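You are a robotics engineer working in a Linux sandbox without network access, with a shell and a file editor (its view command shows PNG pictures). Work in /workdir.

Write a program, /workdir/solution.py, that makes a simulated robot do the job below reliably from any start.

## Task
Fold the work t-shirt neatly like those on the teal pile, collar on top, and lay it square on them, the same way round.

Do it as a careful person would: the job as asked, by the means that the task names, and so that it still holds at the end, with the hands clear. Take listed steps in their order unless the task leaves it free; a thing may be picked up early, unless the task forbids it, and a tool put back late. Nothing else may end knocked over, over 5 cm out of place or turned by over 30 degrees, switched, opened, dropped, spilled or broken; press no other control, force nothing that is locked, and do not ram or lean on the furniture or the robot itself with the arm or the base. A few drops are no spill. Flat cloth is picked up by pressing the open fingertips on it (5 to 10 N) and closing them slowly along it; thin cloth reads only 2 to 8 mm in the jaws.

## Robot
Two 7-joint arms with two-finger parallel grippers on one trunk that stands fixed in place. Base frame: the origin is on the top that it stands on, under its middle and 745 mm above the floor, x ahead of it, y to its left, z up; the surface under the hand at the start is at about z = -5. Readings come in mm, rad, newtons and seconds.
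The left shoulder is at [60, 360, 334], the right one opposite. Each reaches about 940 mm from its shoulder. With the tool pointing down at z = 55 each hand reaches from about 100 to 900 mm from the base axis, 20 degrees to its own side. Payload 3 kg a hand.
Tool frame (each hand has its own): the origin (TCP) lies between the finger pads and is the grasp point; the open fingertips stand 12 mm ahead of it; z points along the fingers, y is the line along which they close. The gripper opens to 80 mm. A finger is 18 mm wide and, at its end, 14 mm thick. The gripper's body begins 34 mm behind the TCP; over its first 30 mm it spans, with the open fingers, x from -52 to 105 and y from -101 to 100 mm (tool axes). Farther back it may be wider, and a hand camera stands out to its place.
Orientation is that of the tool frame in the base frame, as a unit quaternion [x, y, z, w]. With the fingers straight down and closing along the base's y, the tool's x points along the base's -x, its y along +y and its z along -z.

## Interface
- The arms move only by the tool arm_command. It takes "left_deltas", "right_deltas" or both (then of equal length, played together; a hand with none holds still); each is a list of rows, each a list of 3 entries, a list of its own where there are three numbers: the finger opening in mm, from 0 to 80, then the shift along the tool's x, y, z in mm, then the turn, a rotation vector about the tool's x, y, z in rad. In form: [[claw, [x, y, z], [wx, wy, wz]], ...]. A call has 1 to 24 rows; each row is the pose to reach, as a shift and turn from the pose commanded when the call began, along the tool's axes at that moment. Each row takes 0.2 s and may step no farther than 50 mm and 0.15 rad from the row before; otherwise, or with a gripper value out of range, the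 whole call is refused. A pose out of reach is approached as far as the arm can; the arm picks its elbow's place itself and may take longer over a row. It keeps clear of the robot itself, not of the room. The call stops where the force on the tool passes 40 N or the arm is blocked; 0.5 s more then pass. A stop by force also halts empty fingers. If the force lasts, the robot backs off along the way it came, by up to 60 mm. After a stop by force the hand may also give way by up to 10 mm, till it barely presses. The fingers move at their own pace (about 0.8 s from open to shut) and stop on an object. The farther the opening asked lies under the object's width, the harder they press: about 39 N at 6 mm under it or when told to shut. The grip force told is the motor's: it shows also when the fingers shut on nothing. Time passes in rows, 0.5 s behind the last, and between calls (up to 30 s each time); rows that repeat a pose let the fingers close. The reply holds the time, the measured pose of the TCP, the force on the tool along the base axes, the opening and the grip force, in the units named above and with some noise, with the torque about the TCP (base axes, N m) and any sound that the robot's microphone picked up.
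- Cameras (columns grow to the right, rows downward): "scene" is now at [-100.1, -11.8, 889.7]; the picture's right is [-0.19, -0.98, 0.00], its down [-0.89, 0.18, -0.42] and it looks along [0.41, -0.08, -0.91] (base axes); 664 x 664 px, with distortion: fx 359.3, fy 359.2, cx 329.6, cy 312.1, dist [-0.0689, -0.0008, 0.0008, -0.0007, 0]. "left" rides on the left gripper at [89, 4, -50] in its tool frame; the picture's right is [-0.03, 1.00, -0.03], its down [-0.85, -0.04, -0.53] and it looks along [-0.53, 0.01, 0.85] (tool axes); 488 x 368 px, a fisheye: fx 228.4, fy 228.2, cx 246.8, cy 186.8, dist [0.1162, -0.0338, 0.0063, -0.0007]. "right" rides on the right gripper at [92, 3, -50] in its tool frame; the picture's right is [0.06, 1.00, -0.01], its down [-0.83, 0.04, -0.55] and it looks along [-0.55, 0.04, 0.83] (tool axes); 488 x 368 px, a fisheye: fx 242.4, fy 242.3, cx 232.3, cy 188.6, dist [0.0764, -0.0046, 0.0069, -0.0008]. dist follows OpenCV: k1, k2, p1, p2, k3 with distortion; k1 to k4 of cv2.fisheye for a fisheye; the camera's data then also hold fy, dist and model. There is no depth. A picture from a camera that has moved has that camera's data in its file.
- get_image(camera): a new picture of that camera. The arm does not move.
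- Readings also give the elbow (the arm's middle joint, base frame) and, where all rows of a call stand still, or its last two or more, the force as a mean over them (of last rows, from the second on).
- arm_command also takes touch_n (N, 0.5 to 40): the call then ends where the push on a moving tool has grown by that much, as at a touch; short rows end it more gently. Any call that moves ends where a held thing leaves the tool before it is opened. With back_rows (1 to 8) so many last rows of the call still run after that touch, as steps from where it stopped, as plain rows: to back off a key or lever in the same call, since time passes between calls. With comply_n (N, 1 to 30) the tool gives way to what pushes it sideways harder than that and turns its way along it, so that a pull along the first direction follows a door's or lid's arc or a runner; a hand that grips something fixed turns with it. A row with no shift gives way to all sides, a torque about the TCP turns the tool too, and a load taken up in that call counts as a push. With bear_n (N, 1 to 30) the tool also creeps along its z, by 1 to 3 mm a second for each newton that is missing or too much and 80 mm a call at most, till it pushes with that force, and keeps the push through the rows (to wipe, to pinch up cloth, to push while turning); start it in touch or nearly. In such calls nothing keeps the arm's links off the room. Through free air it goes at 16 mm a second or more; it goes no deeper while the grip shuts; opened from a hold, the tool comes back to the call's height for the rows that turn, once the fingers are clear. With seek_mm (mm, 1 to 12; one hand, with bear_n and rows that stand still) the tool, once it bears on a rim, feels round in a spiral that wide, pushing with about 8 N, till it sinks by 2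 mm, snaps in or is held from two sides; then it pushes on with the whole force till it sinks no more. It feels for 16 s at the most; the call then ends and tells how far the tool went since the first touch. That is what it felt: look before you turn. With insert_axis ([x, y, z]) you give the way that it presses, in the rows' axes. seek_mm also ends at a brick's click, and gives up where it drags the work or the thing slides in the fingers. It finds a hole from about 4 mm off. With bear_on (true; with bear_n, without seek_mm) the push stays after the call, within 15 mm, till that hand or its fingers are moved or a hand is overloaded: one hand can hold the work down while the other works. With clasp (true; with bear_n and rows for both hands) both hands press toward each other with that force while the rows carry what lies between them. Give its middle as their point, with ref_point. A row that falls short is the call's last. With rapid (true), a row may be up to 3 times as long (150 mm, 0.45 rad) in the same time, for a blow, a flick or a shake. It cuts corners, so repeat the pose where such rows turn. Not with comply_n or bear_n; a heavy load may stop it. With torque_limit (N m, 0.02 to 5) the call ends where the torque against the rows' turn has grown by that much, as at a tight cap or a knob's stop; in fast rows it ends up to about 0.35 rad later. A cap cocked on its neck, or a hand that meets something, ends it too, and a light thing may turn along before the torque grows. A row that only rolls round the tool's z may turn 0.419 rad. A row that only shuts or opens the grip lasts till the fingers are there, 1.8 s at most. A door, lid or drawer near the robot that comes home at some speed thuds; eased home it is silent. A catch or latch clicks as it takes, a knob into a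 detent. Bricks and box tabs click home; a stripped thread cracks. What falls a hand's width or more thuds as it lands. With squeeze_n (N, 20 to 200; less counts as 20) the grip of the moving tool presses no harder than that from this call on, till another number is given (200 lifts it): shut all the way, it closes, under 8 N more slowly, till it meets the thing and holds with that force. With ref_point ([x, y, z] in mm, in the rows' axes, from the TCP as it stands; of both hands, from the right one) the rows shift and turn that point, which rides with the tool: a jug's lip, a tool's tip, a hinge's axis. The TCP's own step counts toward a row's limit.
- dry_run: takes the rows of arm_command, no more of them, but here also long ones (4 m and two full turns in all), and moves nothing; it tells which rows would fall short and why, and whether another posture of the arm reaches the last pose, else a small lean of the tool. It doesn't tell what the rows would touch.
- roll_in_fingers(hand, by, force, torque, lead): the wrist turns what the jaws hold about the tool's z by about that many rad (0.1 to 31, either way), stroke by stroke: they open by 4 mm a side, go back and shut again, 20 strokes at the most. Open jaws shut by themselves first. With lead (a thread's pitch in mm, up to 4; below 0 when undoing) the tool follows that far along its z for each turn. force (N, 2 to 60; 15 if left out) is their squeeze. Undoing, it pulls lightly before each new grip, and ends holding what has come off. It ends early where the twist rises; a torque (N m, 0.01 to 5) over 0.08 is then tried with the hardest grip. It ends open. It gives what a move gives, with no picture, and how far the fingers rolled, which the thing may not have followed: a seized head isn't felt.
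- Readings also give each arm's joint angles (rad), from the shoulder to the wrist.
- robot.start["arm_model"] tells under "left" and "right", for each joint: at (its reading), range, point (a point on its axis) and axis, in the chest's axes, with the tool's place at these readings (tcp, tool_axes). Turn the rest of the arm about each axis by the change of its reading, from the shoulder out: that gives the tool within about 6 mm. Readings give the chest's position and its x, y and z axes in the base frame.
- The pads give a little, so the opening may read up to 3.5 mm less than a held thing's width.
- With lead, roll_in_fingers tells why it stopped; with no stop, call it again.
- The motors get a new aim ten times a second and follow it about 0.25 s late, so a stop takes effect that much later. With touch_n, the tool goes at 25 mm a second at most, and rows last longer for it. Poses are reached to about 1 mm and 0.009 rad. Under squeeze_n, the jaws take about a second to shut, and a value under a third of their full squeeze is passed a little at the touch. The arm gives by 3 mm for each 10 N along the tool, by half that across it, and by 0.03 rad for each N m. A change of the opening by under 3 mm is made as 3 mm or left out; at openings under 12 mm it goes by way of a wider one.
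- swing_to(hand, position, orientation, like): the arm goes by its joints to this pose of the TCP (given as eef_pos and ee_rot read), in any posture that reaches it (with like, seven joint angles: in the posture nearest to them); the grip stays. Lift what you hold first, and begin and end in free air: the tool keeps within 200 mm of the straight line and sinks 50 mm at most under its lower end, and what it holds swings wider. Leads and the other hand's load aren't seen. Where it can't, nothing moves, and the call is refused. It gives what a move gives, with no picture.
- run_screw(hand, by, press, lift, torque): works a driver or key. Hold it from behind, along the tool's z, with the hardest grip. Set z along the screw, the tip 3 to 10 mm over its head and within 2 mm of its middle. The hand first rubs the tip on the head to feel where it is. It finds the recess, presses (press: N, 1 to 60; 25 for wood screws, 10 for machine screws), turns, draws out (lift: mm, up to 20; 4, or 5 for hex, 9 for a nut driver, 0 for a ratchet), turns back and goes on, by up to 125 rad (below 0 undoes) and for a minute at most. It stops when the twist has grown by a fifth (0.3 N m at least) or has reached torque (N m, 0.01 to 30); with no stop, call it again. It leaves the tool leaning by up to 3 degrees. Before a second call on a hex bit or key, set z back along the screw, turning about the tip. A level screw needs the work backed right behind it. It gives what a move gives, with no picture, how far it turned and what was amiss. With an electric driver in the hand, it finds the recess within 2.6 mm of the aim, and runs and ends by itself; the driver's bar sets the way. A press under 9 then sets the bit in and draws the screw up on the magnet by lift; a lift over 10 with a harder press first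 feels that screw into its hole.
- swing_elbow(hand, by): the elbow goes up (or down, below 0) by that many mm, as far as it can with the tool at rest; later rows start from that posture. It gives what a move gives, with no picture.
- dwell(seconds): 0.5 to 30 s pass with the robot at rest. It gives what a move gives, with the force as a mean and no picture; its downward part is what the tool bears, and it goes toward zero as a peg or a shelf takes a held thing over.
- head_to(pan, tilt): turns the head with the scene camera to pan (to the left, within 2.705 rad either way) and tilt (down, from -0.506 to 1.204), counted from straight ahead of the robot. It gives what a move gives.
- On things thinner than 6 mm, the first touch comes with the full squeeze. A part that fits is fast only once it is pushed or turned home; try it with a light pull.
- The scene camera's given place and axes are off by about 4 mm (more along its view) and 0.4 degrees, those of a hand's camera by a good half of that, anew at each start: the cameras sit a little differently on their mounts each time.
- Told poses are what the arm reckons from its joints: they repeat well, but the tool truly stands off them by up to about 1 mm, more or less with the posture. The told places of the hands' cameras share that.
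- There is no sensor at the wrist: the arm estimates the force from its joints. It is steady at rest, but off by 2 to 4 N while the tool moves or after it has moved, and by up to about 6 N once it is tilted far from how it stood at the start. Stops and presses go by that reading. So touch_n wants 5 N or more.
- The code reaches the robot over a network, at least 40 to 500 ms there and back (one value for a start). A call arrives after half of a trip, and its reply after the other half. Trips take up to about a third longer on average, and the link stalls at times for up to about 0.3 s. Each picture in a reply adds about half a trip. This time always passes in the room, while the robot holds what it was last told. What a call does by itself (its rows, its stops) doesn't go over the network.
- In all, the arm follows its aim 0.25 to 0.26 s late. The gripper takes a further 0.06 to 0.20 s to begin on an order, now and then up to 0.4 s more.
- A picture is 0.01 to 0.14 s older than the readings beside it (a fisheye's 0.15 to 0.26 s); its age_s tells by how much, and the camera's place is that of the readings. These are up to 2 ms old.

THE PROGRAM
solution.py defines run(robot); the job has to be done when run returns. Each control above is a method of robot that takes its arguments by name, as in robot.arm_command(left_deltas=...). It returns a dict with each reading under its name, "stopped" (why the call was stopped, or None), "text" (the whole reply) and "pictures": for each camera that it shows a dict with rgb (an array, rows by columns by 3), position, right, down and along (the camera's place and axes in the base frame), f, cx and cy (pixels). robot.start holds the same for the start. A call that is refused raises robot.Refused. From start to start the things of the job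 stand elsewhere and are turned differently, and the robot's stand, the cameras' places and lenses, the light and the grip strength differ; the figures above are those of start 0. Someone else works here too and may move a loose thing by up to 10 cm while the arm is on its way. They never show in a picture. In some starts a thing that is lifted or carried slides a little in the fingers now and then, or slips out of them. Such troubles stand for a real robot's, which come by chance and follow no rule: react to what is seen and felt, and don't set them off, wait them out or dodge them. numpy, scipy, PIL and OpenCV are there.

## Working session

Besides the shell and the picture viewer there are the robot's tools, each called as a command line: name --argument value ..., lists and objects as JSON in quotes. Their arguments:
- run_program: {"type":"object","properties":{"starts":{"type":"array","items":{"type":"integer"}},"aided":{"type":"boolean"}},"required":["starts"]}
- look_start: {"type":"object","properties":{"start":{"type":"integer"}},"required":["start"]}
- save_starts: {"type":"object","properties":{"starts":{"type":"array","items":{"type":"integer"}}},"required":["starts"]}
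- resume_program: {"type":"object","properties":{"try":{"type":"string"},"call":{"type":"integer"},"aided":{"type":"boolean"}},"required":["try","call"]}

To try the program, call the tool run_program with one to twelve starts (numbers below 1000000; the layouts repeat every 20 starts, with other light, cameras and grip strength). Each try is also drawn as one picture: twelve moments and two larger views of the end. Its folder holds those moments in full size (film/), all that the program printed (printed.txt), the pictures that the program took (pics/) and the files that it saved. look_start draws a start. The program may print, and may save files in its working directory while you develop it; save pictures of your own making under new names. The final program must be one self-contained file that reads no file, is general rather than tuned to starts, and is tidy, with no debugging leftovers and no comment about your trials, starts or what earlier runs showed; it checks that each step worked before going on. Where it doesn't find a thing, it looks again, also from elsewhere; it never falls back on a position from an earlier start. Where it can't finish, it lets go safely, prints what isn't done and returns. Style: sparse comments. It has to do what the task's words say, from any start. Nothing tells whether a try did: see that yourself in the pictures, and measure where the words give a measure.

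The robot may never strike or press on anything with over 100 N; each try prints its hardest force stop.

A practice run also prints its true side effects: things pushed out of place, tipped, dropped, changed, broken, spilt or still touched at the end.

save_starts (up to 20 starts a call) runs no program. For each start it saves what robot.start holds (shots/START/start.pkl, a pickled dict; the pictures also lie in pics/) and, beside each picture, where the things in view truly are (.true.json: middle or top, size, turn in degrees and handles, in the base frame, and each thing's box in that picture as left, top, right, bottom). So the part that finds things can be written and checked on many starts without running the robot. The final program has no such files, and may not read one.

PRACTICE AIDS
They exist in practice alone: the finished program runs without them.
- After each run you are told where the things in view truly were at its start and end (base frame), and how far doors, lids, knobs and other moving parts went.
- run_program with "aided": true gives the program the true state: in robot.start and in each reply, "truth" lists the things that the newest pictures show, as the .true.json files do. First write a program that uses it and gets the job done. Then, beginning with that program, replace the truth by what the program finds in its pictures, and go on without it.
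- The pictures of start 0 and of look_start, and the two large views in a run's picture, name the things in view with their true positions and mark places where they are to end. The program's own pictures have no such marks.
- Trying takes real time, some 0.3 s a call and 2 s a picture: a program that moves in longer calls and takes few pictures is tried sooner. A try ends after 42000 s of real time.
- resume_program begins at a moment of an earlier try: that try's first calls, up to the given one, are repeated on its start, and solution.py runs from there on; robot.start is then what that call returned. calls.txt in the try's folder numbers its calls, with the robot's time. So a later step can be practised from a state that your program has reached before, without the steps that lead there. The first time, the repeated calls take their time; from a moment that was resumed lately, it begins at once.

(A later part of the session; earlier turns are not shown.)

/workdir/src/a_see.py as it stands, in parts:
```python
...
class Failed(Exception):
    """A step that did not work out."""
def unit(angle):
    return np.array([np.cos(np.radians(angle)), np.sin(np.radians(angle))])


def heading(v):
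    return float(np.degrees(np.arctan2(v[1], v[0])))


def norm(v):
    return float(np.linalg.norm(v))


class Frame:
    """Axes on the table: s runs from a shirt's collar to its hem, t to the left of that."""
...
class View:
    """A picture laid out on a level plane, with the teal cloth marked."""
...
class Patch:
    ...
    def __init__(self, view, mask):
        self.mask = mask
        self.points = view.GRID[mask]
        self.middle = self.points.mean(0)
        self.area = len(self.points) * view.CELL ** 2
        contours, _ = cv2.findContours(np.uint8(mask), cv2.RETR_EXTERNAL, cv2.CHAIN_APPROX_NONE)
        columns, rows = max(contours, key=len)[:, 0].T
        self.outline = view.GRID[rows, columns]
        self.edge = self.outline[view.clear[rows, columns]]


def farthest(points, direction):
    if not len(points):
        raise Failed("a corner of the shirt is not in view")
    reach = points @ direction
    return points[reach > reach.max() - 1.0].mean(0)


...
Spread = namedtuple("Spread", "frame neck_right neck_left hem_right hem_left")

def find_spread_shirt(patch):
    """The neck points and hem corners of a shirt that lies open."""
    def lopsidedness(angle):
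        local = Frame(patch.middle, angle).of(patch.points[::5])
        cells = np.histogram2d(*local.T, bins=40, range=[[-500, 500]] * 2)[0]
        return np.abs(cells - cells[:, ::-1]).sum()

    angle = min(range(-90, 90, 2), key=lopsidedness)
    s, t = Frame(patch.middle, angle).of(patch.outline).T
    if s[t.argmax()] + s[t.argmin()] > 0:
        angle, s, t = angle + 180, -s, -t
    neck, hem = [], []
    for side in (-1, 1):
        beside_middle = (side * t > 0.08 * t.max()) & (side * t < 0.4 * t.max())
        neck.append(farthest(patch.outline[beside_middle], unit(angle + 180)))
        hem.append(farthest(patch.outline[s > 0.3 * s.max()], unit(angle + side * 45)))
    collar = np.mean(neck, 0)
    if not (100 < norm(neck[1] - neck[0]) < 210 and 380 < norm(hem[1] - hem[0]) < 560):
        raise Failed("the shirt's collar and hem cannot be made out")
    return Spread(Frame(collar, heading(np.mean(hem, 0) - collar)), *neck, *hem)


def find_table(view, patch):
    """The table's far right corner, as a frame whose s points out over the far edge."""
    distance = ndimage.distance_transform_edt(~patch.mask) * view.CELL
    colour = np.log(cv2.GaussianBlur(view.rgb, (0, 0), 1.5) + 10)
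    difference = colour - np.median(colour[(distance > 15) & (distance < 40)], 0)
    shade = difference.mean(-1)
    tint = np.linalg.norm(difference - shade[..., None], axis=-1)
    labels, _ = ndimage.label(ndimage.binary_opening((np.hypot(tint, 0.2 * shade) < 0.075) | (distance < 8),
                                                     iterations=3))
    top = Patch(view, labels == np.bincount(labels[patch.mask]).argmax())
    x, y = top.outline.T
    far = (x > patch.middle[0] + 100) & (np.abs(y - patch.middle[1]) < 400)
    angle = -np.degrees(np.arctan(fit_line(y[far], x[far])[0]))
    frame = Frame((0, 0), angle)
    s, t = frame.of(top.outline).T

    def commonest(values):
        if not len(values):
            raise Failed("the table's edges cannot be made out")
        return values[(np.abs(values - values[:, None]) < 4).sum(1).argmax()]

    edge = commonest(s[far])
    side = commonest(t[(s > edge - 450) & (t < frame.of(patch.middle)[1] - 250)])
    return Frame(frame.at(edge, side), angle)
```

View /workdir/pics/t.png

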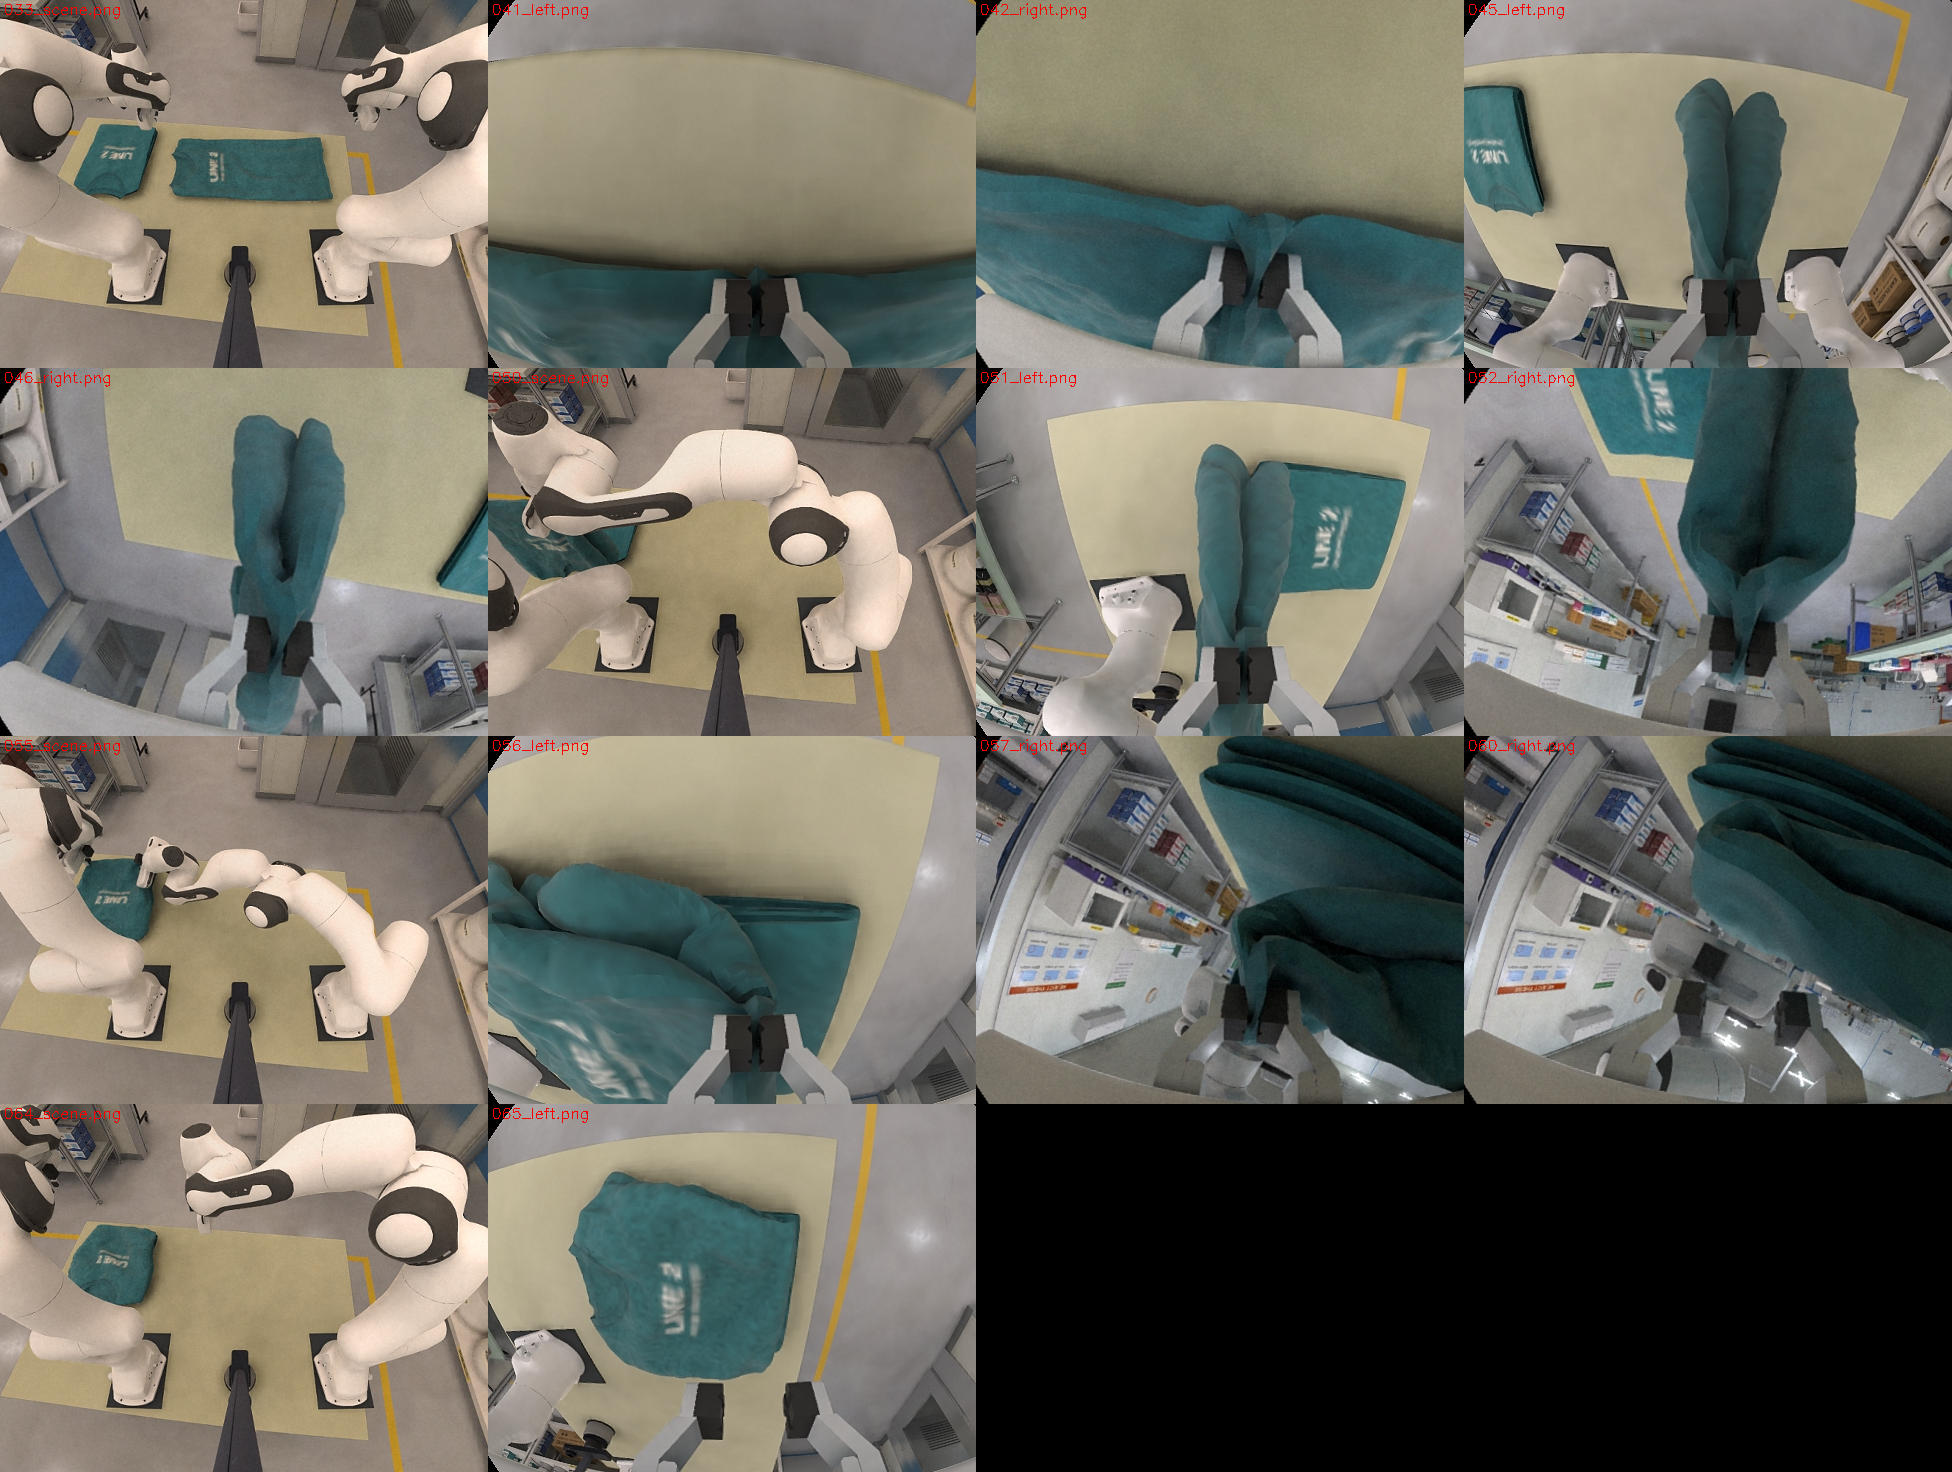

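```bash
cd /workdir && python3 - <<'EOF'
s=open('src/a_see.py').read()
a=s.index('def find_spread_shirt');b=s.index('def find_table')
s=s[:a]+'''def find_neck(patch, near, radius):
    """The two points of the collar: corners of the outline with a hollow between them."""
    best, best_score = None, 0
    corners = [(i, bend) for i, bend in patch.corners() if norm(patch.outline[i] - near) < radius]
    for i, bend_i in corners:
        for j, bend_j in corners:
            a, b = patch.outline[i], patch.outline[j]
            between = np.roll(patch.outline, -i, 0)[:(j - i) % len(patch.outline)]
            if not 115 < norm(a - b) < 195 or len(between) * View.CELL > 1.4 * norm(a - b):
                continue
            inward = unit(heading(b - a) + 90)
            depth = np.median((between - a) @ inward) * np.sign((patch.middle - a) @ inward)
            if depth > 6 and min(bend_i, bend_j) > best_score:
                best, best_score = (a, b), min(bend_i, bend_j)
    if best is None:
        raise Failed("the shirt's collar cannot be made out")
    left = unit(heading(patch.middle - np.mean(best, 0)) + 90)
    return sorted(best, key=lambda point: point @ left)


def find_spread_shirt(patch):
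    """The neck points and hem corners of a shirt that lies open."""
    neck = find_neck(patch, patch.middle, 1000)
    collar = np.mean(neck, 0)
    angle = heading(patch.middle - collar)
    hem = [farthest(patch.outline, unit(angle + turn)) for turn in (-35, 35)]
    if not 380 < norm(hem[1] - hem[0]) < 560:
        raise Failed("the shirt's hem cannot be made out")
    return Spread(Frame(collar, heading(np.mean(hem, 0) - collar)), *neck, *hem)


'''+s[b:]
s=s.replace('''        self.edge = self.outline[view.clear[rows, columns]]
''','''        self.plain = view.clear[rows, columns]
        self.edge = self.outline[self.plain]

    def corners(self, arm=9):
        """Index and bend of each outward corner of the outline."""
        before = self.outline - np.roll(self.outline, arm, 0)
        after = np.roll(self.outline, -arm, 0) - self.outline
        bend = np.degrees(np.angle((after @ [1, 1j]) * (before @ [1, -1j])))
        bend = ndimage.gaussian_filter1d(bend * np.sign(bend.sum()), 1, mode="wrap")
        peaks = (bend == ndimage.maximum_filter1d(bend, 2 * arm + 1, mode="wrap")) & (bend > 30) & self.plain
        return [(i, bend[i]) for i in np.flatnonzero(peaks)]
''')
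open('src/a_see.py','w').write(s)
EOF
python3 dev/t1.py
```

```text
0 neck [-1. -8.] hem [-2. -2.] [ -2. -15.] nw 148 hw 450 ang 14 A [ 179. -197.] 202 table [ 657. -523.] -2.4 0.2
1 neck [ 8. 10.] hem [13. 13.] [19.  8.] nw 151 hw 457 ang 18 A [ 228. -217.] 221 table [ 690. -508.] -2.8 0.1
2 neck [6. 9.] hem [ 0. 15.] [2. 0.] nw 148 hw 448 ang 2 A [ 187. -167.] 231 table [ 571. -569.] -11.3 0.1
3 neck [5. 4.] hem [ 7. 11.] [ 6. -1.] nw 149 hw 451 ang 5 A [ 217. -182.] 238 table [ 652. -543.] -5.9 0.1
4 neck [6. 1.] hem [3. 9.] [ 4. -3.] nw 147 hw 451 ang 4 A [ 193. -208.] 202 table [ 611. -564.] -9.4 0.1
5 neck [5. 2.] hem [8. 9.] [ 9. -3.] nw 148 hw 451 ang 3 A [ 226. -189.] 239 table [ 657. -537.] -9.0 0.1
6 neck [-1.  2.] hem [-3. 10.] [-7. -2.] nw 150 hw 450 ang 8 A [ 189. -218.] 192 table [ 632. -564.] -10.5 0.1
7 neck [2. 4.] hem [ 0. 16.] [-3.  3.] nw 148 hw 449 ang 12 A [ 202. -236.] 189 table [ 752. -497.] 5.4 0.1
8 neck [-3.  9.] hem [-9. 17.] [-7. -1.] nw 148 hw 444 ang 12 A [ 195. -201.] 208 table [ 630. -536.] -7.1 0.1
9 neck [2. 1.] hem [ 4. 11.] [ 4. -2.] nw 150 hw 450 ang 16 A [ 205. -186.] 227 table [ 727. -451.] 3.4 0.1
10 neck [1. 8.] hem [-9. 16.] [-4. -2.] nw 148 hw 444 ang 24 A [ 267. -292.] 218 table [ 753. -512.] 6.3 0.1
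11 neck [9. 5.] hem [11.  9.] [14.  2.] nw 152 hw 456 ang 8 A [ 173. -150.] 238 table [ 602. -486.] -5.6 0.1
12 neck [ 5. 11.] hem [ 6. 15.] [10.  8.] nw 150 hw 455 ang 9 A [ 197. -153.] 249 table [ 653. -520.] -6.1 0.1
13 neck [13. 12.] hem [10. 19.] [11.  8.] nw 149 hw 451 ang 17 A [ 207. -184.] 229 table [ 694. -470.] 2.6 0.1
14 neck [ 5. 13.] hem [ 5. 17.] [15.  8.] nw 148 hw 452 ang 16 A [ 239. -147.] 278 table [ 752. -414.] 6.8 0.1
15 neck [ 1. 15.] hem [-4. 22.] [ 1. 11.] nw 148 hw 451 ang 23 A [ 288. -191.] 284 table [ 822. -387.] 13.9 0.1
16 neck [ 6. 10.] hem [-4. 13.] [ 3. -3.] nw 146 hw 446 ang 8 A [ 253. -208.] 246 table [ 668. -521.] -4.3 0.1
17 neck [ 9. 12.] hem [10. 19.] [11. 12.] nw 151 hw 456 ang 25 A [ 229. -233.] 212 table [ 787. -433.] 9.7 0.1
18 neck [1. 2.] hem [ 0. 11.] [1. 1.] nw 150 hw 452 ang 19 A [ 225. -204.] 228 table [ 766. -446.] 7.4 0.1
19 neck [ 4. 11.] hem [10. 14.] [15.  9.] nw 152 hw 457 ang 19 A [ 269. -147.] 298 table [ 749. -379.] 6.1 0.1
```

View /workdir/pics/t.png

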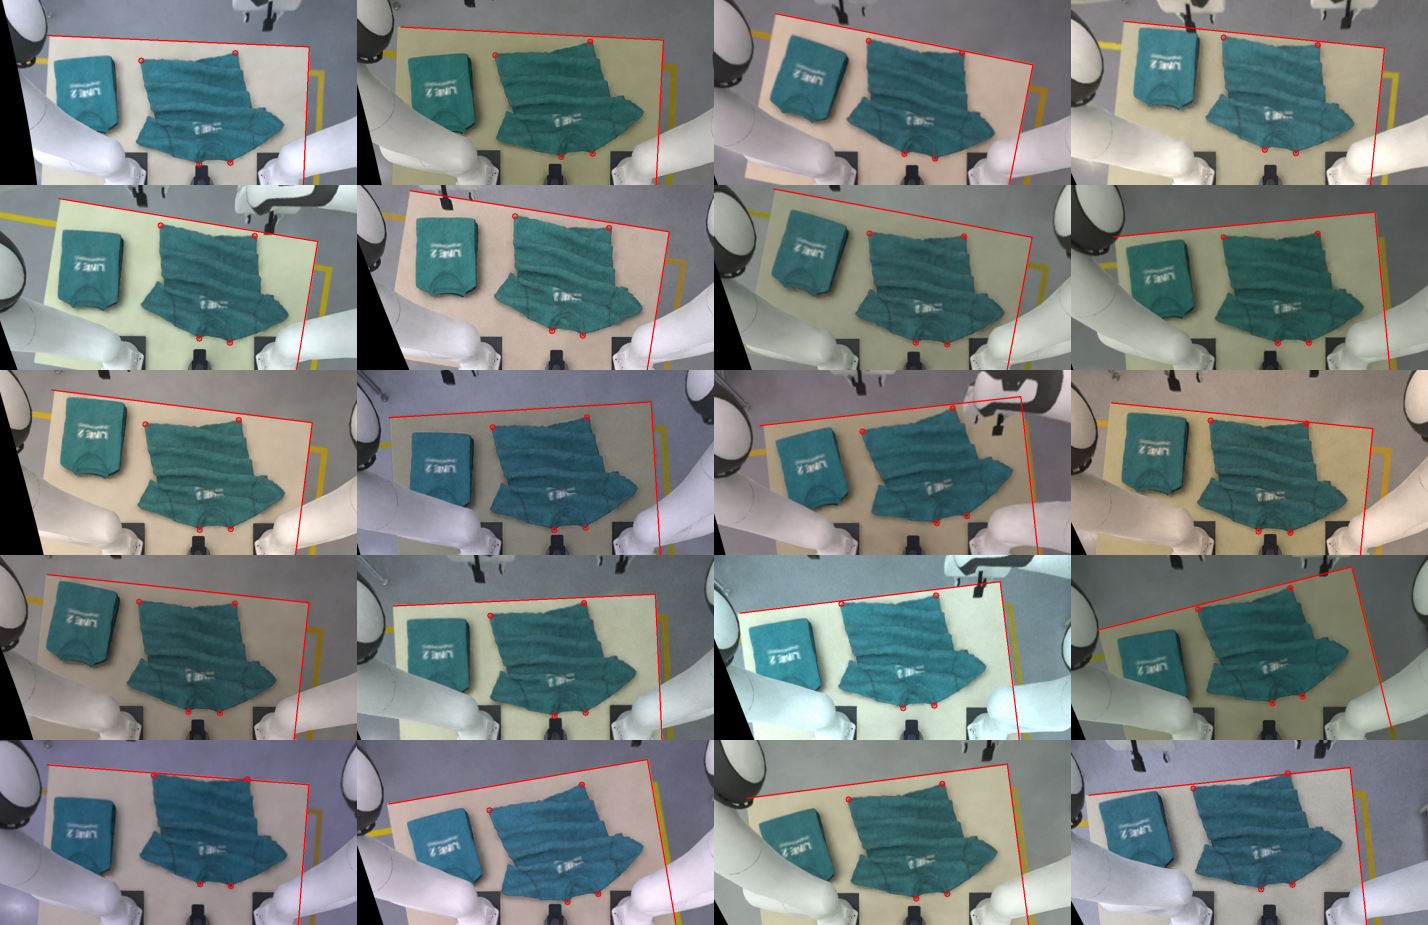

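```bash
cd /workdir && cat > dev/chain.py <<'EOF'
import numpy as np, itertools
def sim(rows,L=285,n=12,mu=.6,drag=.002,tau=.07,kb=.02,T=None):
    # rows: (B,R,2) hand positions each 0.2 s
    B,R,_=rows.shape;dt=.002;l=L/n
    x=np.repeat(rows[:,:1],n+1,1).astype(float);x[:,:,1]-=np.arange(n+1)*l;v=np.zeros_like(x)
    h1=rows[:,0].copy();h2=h1.copy();out=[]
    for k in range(int(((R-1)*.2+.6)/dt)):
        u=min(k*dt/.2,R-1-1e-9);i=int(u);aim=rows[:,i]+(u-i)*(rows[:,i+1]-rows[:,i])
        h1+=(aim-h1)*dt/tau;h2+=(h1-h2)*dt/tau
        v[...,1]-=9810*dt;v*=1-dt*(.5+drag*np.linalg.norm(v,axis=-1,keepdims=True))
        c=(x[:,:-2]-2*x[:,1:-1]+x[:,2:])*9810*22**3/l**4*dt
        v[:,:-2]-=c;v[:,2:]-=c;v[:,1:-1]+=2*c
        p=x+v*dt;p[:,0]=h2;pen=np.zeros((B,n+1))
        for it in range(6):
            for o in (0,1):
                d=p[:,o+1::2]-p[:,o:-1:2];e=np.linalg.norm(d,axis=-1,keepdims=True);d*=(e-l)/e/2
                p[:,o+1::2]-=d;p[:,o:-1:2]+=d;p[:,0]=h2
            q=np.maximum(-p[...,1],0);p[...,1]+=q;pen+=q
        dx=p[...,0]-x[...,0];p[...,0]-=np.sign(dx)*np.minimum(abs(dx),mu*pen*(p[...,1]<.01))
        v=(p-x)/dt;x=p
    return x
if __name__=='__main__':
    C=list(itertools.product((40,60,80,100),(60,80,100,120),(0,-20),(-40,-20,0,20,40),(-30,-60,-90,-120),(-40,0)))
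    rows=np.array([np.cumsum([[0,305],[a,0],[b,bz],[c,cz],[d,170-305-bz-cz]],0) for a,b,bz,c,cz,d in C],float)
    res=[]
    for kw in (dict(),dict(tau=.11),dict(drag=.006),dict(L=300),dict(L=270),dict(mu=.4)):
        x=sim(rows,**kw);res.append(x[:,-1,0]-rows[:,:,0].max(1)-3*(x[...,0].max(1)-x[:,-1,0]))
    res=np.array(res).T;st=rows[:,:,0].max(1)
    for lim in (100,140,180,220):
        idx=[i for i in np.argsort(-res.min(1)) if st[i]<=lim][:3]
        for i in idx: print(lim,C[i],st[i],res[i].round())
EOF
time python3 dev/chain.py
```

```text
100 (40, 60, 0, -20, -30, -40) 100.0 [-131. -137. -149. -169.   53. -144.]
100 (40, 60, 0, -40, -30, 0) 100.0 [ -43. -131. -136. -169.   59.  -42.]
100 (40, 60, 0, -40, -30, -40) 100.0 [ -54.  -65. -138. -176.   39.  -61.]
140 (80, 60, 0, -20, -30, 0) 140.0 [  -6. -106. -125. -148.   82.   83.]
140 (80, 60, 0, -40, -30, 0) 140.0 [  80.  -29.  -46. -149.   70.   81.]
140 (60, 80, 0, -40, -30, 0) 140.0 [  70. -123. -142. -153.   74.   82.]
180 (100, 60, 0, -40, -30, -40) 160.0 [ 52.  39. -54. -59.  28.  38.]
180 (100, 80, 0, -40, -30, -40) 180.0 [ 52.  42. -60. -57.  29.  39.]
180 (100, 80, 0, -40, -30, 0) 180.0 [  92.   55. -131. -132.   74.   86.]
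220 (100, 60, 0, -40, -30, -40) 160.0 [ 52.  39. -54. -59.  28.  38.]
220 (100, 80, 0, -40, -30, -40) 180.0 [ 52.  42. -60. -57.  29.  39.]
220 (100, 80, 0, -40, -30, 0) 180.0 [  92.   55. -131. -132.   74.   86.]
real	0m20.391s
user	0m20.113s
sys	0m0.330s
```

```bash
cd /workdir && ls -la . src dev runs && cat src/a_see.py
```

```text
.:
total 44
drwxr-xr-x  8 agent agent 4096 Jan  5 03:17 .
drwxr-xr-x 22 root  root  4096 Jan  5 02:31 ..
drwxr-xr-x  2 agent agent 4096 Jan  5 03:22 dev
drwxr-xr-x  2 agent agent 4096 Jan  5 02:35 pics
drwxr-xr-x  9 agent agent 4096 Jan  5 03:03 runs
drwxr-xr-x 22 agent agent 4096 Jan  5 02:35 shots
-rw-r--r--  1 agent agent 8372 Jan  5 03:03 solution.py
drwxr-xr-x  2 agent agent 4096 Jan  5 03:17 src
drwxr-xr-x  3 agent agent 4096 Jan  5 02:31 start0

dev:
total 56
drwxr-xr-x 2 agent agent 4096 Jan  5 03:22 .
drwxr-xr-x 8 agent agent 4096 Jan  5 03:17 ..
-rw-r--r-- 1 agent agent 1776 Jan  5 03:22 chain.py
-rw-r--r-- 1 agent agent  756 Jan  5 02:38 e1.py
-rw-r--r-- 1 agent agent 1800 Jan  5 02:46 e2.py
-rw-r--r-- 1 agent agent  634 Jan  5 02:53 e3.py
-rw-r--r-- 1 agent agent 2165 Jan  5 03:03 e4.py
-rw-r--r-- 1 agent agent 6207 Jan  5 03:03 lib0.py
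-rw-r--r-- 1 agent agent 1040 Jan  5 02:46 seg0.py
-rw-r--r-- 1 agent agent  797 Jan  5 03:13 sheet.py
-rw-r--r-- 1 agent agent 1221 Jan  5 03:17 t1.py
-rw-r--r-- 1 agent agent  479 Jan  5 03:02 tv.py
-rw-r--r-- 1 agent agent 1641 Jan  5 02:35 vis.py

runs:
total 36
drwxr-xr-x 9 agent agent 4096 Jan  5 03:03 .
drwxr-xr-x 8 agent agent 4096 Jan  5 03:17 ..
drwxr-xr-x 3 agent agent 4096 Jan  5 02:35 002_start1
drwxr-xr-x 4 agent agent 4096 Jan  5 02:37 003_start3
drwxr-xr-x 4 agent agent 4096 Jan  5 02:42 004_start3
drwxr-xr-x 4 agent agent 4096 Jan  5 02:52 005_start11
drwxr-xr-x 4 agent agent 4096 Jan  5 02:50 005_start3
drwxr-xr-x 4 agent agent 4096 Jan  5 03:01 006_start11
drwxr-xr-x 4 agent agent 4096 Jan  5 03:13 007_start11

src:
total 20
drwxr-xr-x 2 agent agent 4096 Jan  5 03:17 .
drwxr-xr-x 8 agent agent 4096 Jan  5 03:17 ..
-rw-r--r-- 1 agent agent 8737 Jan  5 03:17 a_see.py
"""Fold the work t-shirt like those on the pile and lay it on them.

Lengths are in mm and angles in degrees, in the base frame.
"""
from collections import namedtuple

import cv2
import numpy as np
from scipy import ndimage
from scipy.spatial.transform import Rotation

HANDS = ("left", "right")


class Failed(Exception):
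    """A step that did not work out."""


def unit(angle):
    return np.array([np.cos(np.radians(angle)), np.sin(np.radians(angle))])


def heading(v):
    return float(np.degrees(np.arctan2(v[1], v[0])))


def norm(v):
    return float(np.linalg.norm(v))


class Frame:
    """Axes on the table: s runs from a shirt's collar to its hem, t to the left of that."""

    def __init__(self, origin, angle):
        self.origin, self.angle = np.array(origin, float), angle
        self.axes = np.array([unit(angle), unit(angle + 90)])

    def at(self, s, t):
        return self.origin + s * self.axes[0] + t * self.axes[1]

    def of(self, points):
        return (np.asarray(points) - self.origin) @ self.axes.T


def fit_line(x, y, tolerance=4.0):
    """Slope and offset of the line that most of the points lie on."""
    if len(x) < 8:
        raise Failed("too little of an edge is in view")
    i, j = np.random.default_rng(0).integers(len(x), size=(2, 300))
    apart = np.abs(x[i] - x[j]) > 0.2 * np.ptp(x)
    i, j = i[apart], j[apart]
    slope = (y[i] - y[j]) / (x[i] - x[j])
    miss = np.abs(y - y[i, None] - slope[:, None] * (x - x[i, None]))
    near = miss[np.minimum(miss, tolerance).sum(1).argmin()] < tolerance
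    return np.polyfit(x[near], y[near], 1)


# ---------------------------------------------------------------- seeing

def project(camera, points):
    d = points - np.array(camera["position"])
    x, y, z = (d @ np.array(camera[axis]) for axis in ("right", "down", "along"))
    k = camera.get("dist", np.zeros(5))
    r = np.hypot(x, y) + 1e-9
    off_axis = np.arctan2(r, z)
    if camera.get("model") == "fisheye":
        scale = off_axis * np.polyval([*k[3::-1], 1], off_axis ** 2) / r
        u, v = x * scale, y * scale
    else:
        a, b = x / np.maximum(z, 1), y / np.maximum(z, 1)
        r2 = a * a + b * b
        scale = np.polyval([k[4], k[1], k[0], 1], r2)
        u = a * scale + 2 * k[2] * a * b + k[3] * (r2 + 2 * a * a)
        v = b * scale + 2 * k[3] * a * b + k[2] * (r2 + 2 * b * b)
    u = camera["cx"] + camera["f"] * u
    v = camera["cy"] + camera.get("fy", camera["f"]) * v
    rows, columns = camera["rgb"].shape[:2]
    inside = (off_axis < 1.0) & (u > 1) & (u < columns - 2) & (v > 1) & (v < rows - 2)
    return u.astype(np.float32), v.astype(np.float32), inside


class View:
    """A picture laid out on a level plane, with the teal cloth marked."""

    CELL = 2.0
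    GRID = np.stack(np.meshgrid(np.arange(1000, -100, -CELL), np.arange(950, -750, -CELL),
                                indexing="ij"), -1)

    def __init__(self, camera, height, tool=None):
        points = np.dstack([self.GRID, np.full(self.GRID.shape[:2], height)])
        u, v, self.seen = project(camera, points)
        if tool is not None:
            self.seen &= ~self.behind_gripper(camera, points, *tool)
        self.rgb = cv2.remap(np.float32(camera["rgb"]), u, v, cv2.INTER_LINEAR)
        red, green, blue = cv2.split(cv2.GaussianBlur(self.rgb, (0, 0), 0.7))
        teal = (np.minimum(green, 1.2 * blue) - red) / (green + red + 10)
        sample = teal[self.seen]
        level = 0.18
        for _ in range(3):
            if 0 < (sample > level).sum() < sample.size:
                level = 0.55 * np.median(sample[sample <= level]) + 0.45 * np.median(sample[sample > level])
        level = max(level, 0.09)
        self.cloth = ndimage.binary_fill_holes(ndimage.binary_opening(self.seen & (teal > level)))
        self.clear = ndimage.binary_erosion(self.seen, iterations=3)

    def patches(self):
        """The pieces of cloth in view, the largest first."""
        labels, _ = ndimage.label(self.cloth)
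        areas = np.bincount(labels.ravel())[1:] * self.CELL ** 2
        return [Patch(self, labels == i + 1) for i in np.argsort(-areas) if areas[i] > 8000]

    def patch_at(self, point):
        for patch in self.patches():
            if np.linalg.norm(patch.points - point, axis=1).min() < 60:
                return patch
        raise Failed("no cloth is in view where it should be")


class Patch:
    """A piece of cloth: its inner points, its outline and the part of that in plain view."""

    def __init__(self, view, mask):
        self.mask = mask
        self.points = view.GRID[mask]
        self.middle = self.points.mean(0)
        self.area = len(self.points) * view.CELL ** 2
        contours, _ = cv2.findContours(np.uint8(mask), cv2.RETR_EXTERNAL, cv2.CHAIN_APPROX_NONE)
        columns, rows = max(contours, key=len)[:, 0].T
        self.outline = view.GRID[rows, columns]
        self.plain = view.clear[rows, columns]
        self.edge = self.outline[self.plain]

    def corners(self, arm=9):
        """Index and bend of each outward corner of the outline."""
        before = self.outline - np.roll(self.outline, arm, 0)
        after = np.roll(self.outline, -arm, 0) - self.outline
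        bend = np.degrees(np.angle((after @ [1, 1j]) * (before @ [1, -1j])))
        bend = ndimage.gaussian_filter1d(bend * np.sign(bend.sum()), 1, mode="wrap")
        peaks = (bend == ndimage.maximum_filter1d(bend, 2 * arm + 1, mode="wrap")) & (bend > 30) & self.plain
        return [(i, bend[i]) for i in np.flatnonzero(peaks)]


def farthest(points, direction):
    if not len(points):
        raise Failed("a corner of the shirt is not in view")
    reach = points @ direction
    return points[reach > reach.max() - 1.0].mean(0)


def within(points, centre, radius):
    return points[np.linalg.norm(points - centre, axis=1) < radius]


Spread = namedtuple("Spread", "frame neck_right neck_left hem_right hem_left")


def find_neck(patch, near, radius):
    """The two points of the collar: corners of the outline with a hollow between them."""
    best, best_score = None, 0
    corners = [(i, bend) for i, bend in patch.corners() if norm(patch.outline[i] - near) < radius]
    for i, bend_i in corners:
        for j, bend_j in corners:
            a, b = patch.outline[i], patch.outline[j]
            between = np.roll(patch.outline, -i, 0)[:(j - i) % len(patch.outline)]
            if not 115 < norm(a - b) < 195 or len(between) * View.CELL > 1.4 * norm(a - b):
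                continue
            inward = unit(heading(b - a) + 90)
            depth = np.median((between - a) @ inward) * np.sign((patch.middle - a) @ inward)
            if depth > 6 and min(bend_i, bend_j) > best_score:
                best, best_score = (a, b), min(bend_i, bend_j)
    if best is None:
        raise Failed("the shirt's collar cannot be made out")
    left = unit(heading(patch.middle - np.mean(best, 0)) + 90)
    return sorted(best, key=lambda point: point @ left)


def find_spread_shirt(patch):
    """The neck points and hem corners of a shirt that lies open."""
    neck = find_neck(patch, patch.middle, 1000)
    collar = np.mean(neck, 0)
    angle = heading(patch.middle - collar)
    hem = [farthest(patch.outline, unit(angle + turn)) for turn in (-35, 35)]
    if not 380 < norm(hem[1] - hem[0]) < 560:
        raise Failed("the shirt's hem cannot be made out")
    return Spread(Frame(collar, heading(np.mean(hem, 0) - collar)), *neck, *hem)


def find_table(view, patch):
    """The table's far right corner, as a frame whose s points out over the far edge."""
    distance = ndimage.distance_transform_edt(~patch.mask) * view.CELL
    colour = np.log(cv2.GaussianBlur(view.rgb, (0, 0), 1.5) + 10)
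    difference = colour - np.median(colour[(distance > 15) & (distance < 40)], 0)
    shade = difference.mean(-1)
    tint = np.linalg.norm(difference - shade[..., None], axis=-1)
    labels, _ = ndimage.label(ndimage.binary_opening((np.hypot(tint, 0.2 * shade) < 0.075) | (distance < 8),
                                                     iterations=3))
    top = Patch(view, labels == np.bincount(labels[patch.mask]).argmax())
    x, y = top.outline.T
    far = (x > patch.middle[0] + 100) & (np.abs(y - patch.middle[1]) < 400)
    angle = -np.degrees(np.arctan(fit_line(y[far], x[far])[0]))
    frame = Frame((0, 0), angle)
    s, t = frame.of(top.outline).T

    def commonest(values):
        if not len(values):
            raise Failed("the table's edges cannot be made out")
        return values[(np.abs(values - values[:, None]) < 4).sum(1).argmax()]

    edge = commonest(s[far])
    side = commonest(t[(s > edge - 450) & (t < frame.of(patch.middle)[1] - 250)])
    return Frame(frame.at(edge, side), angle)
```

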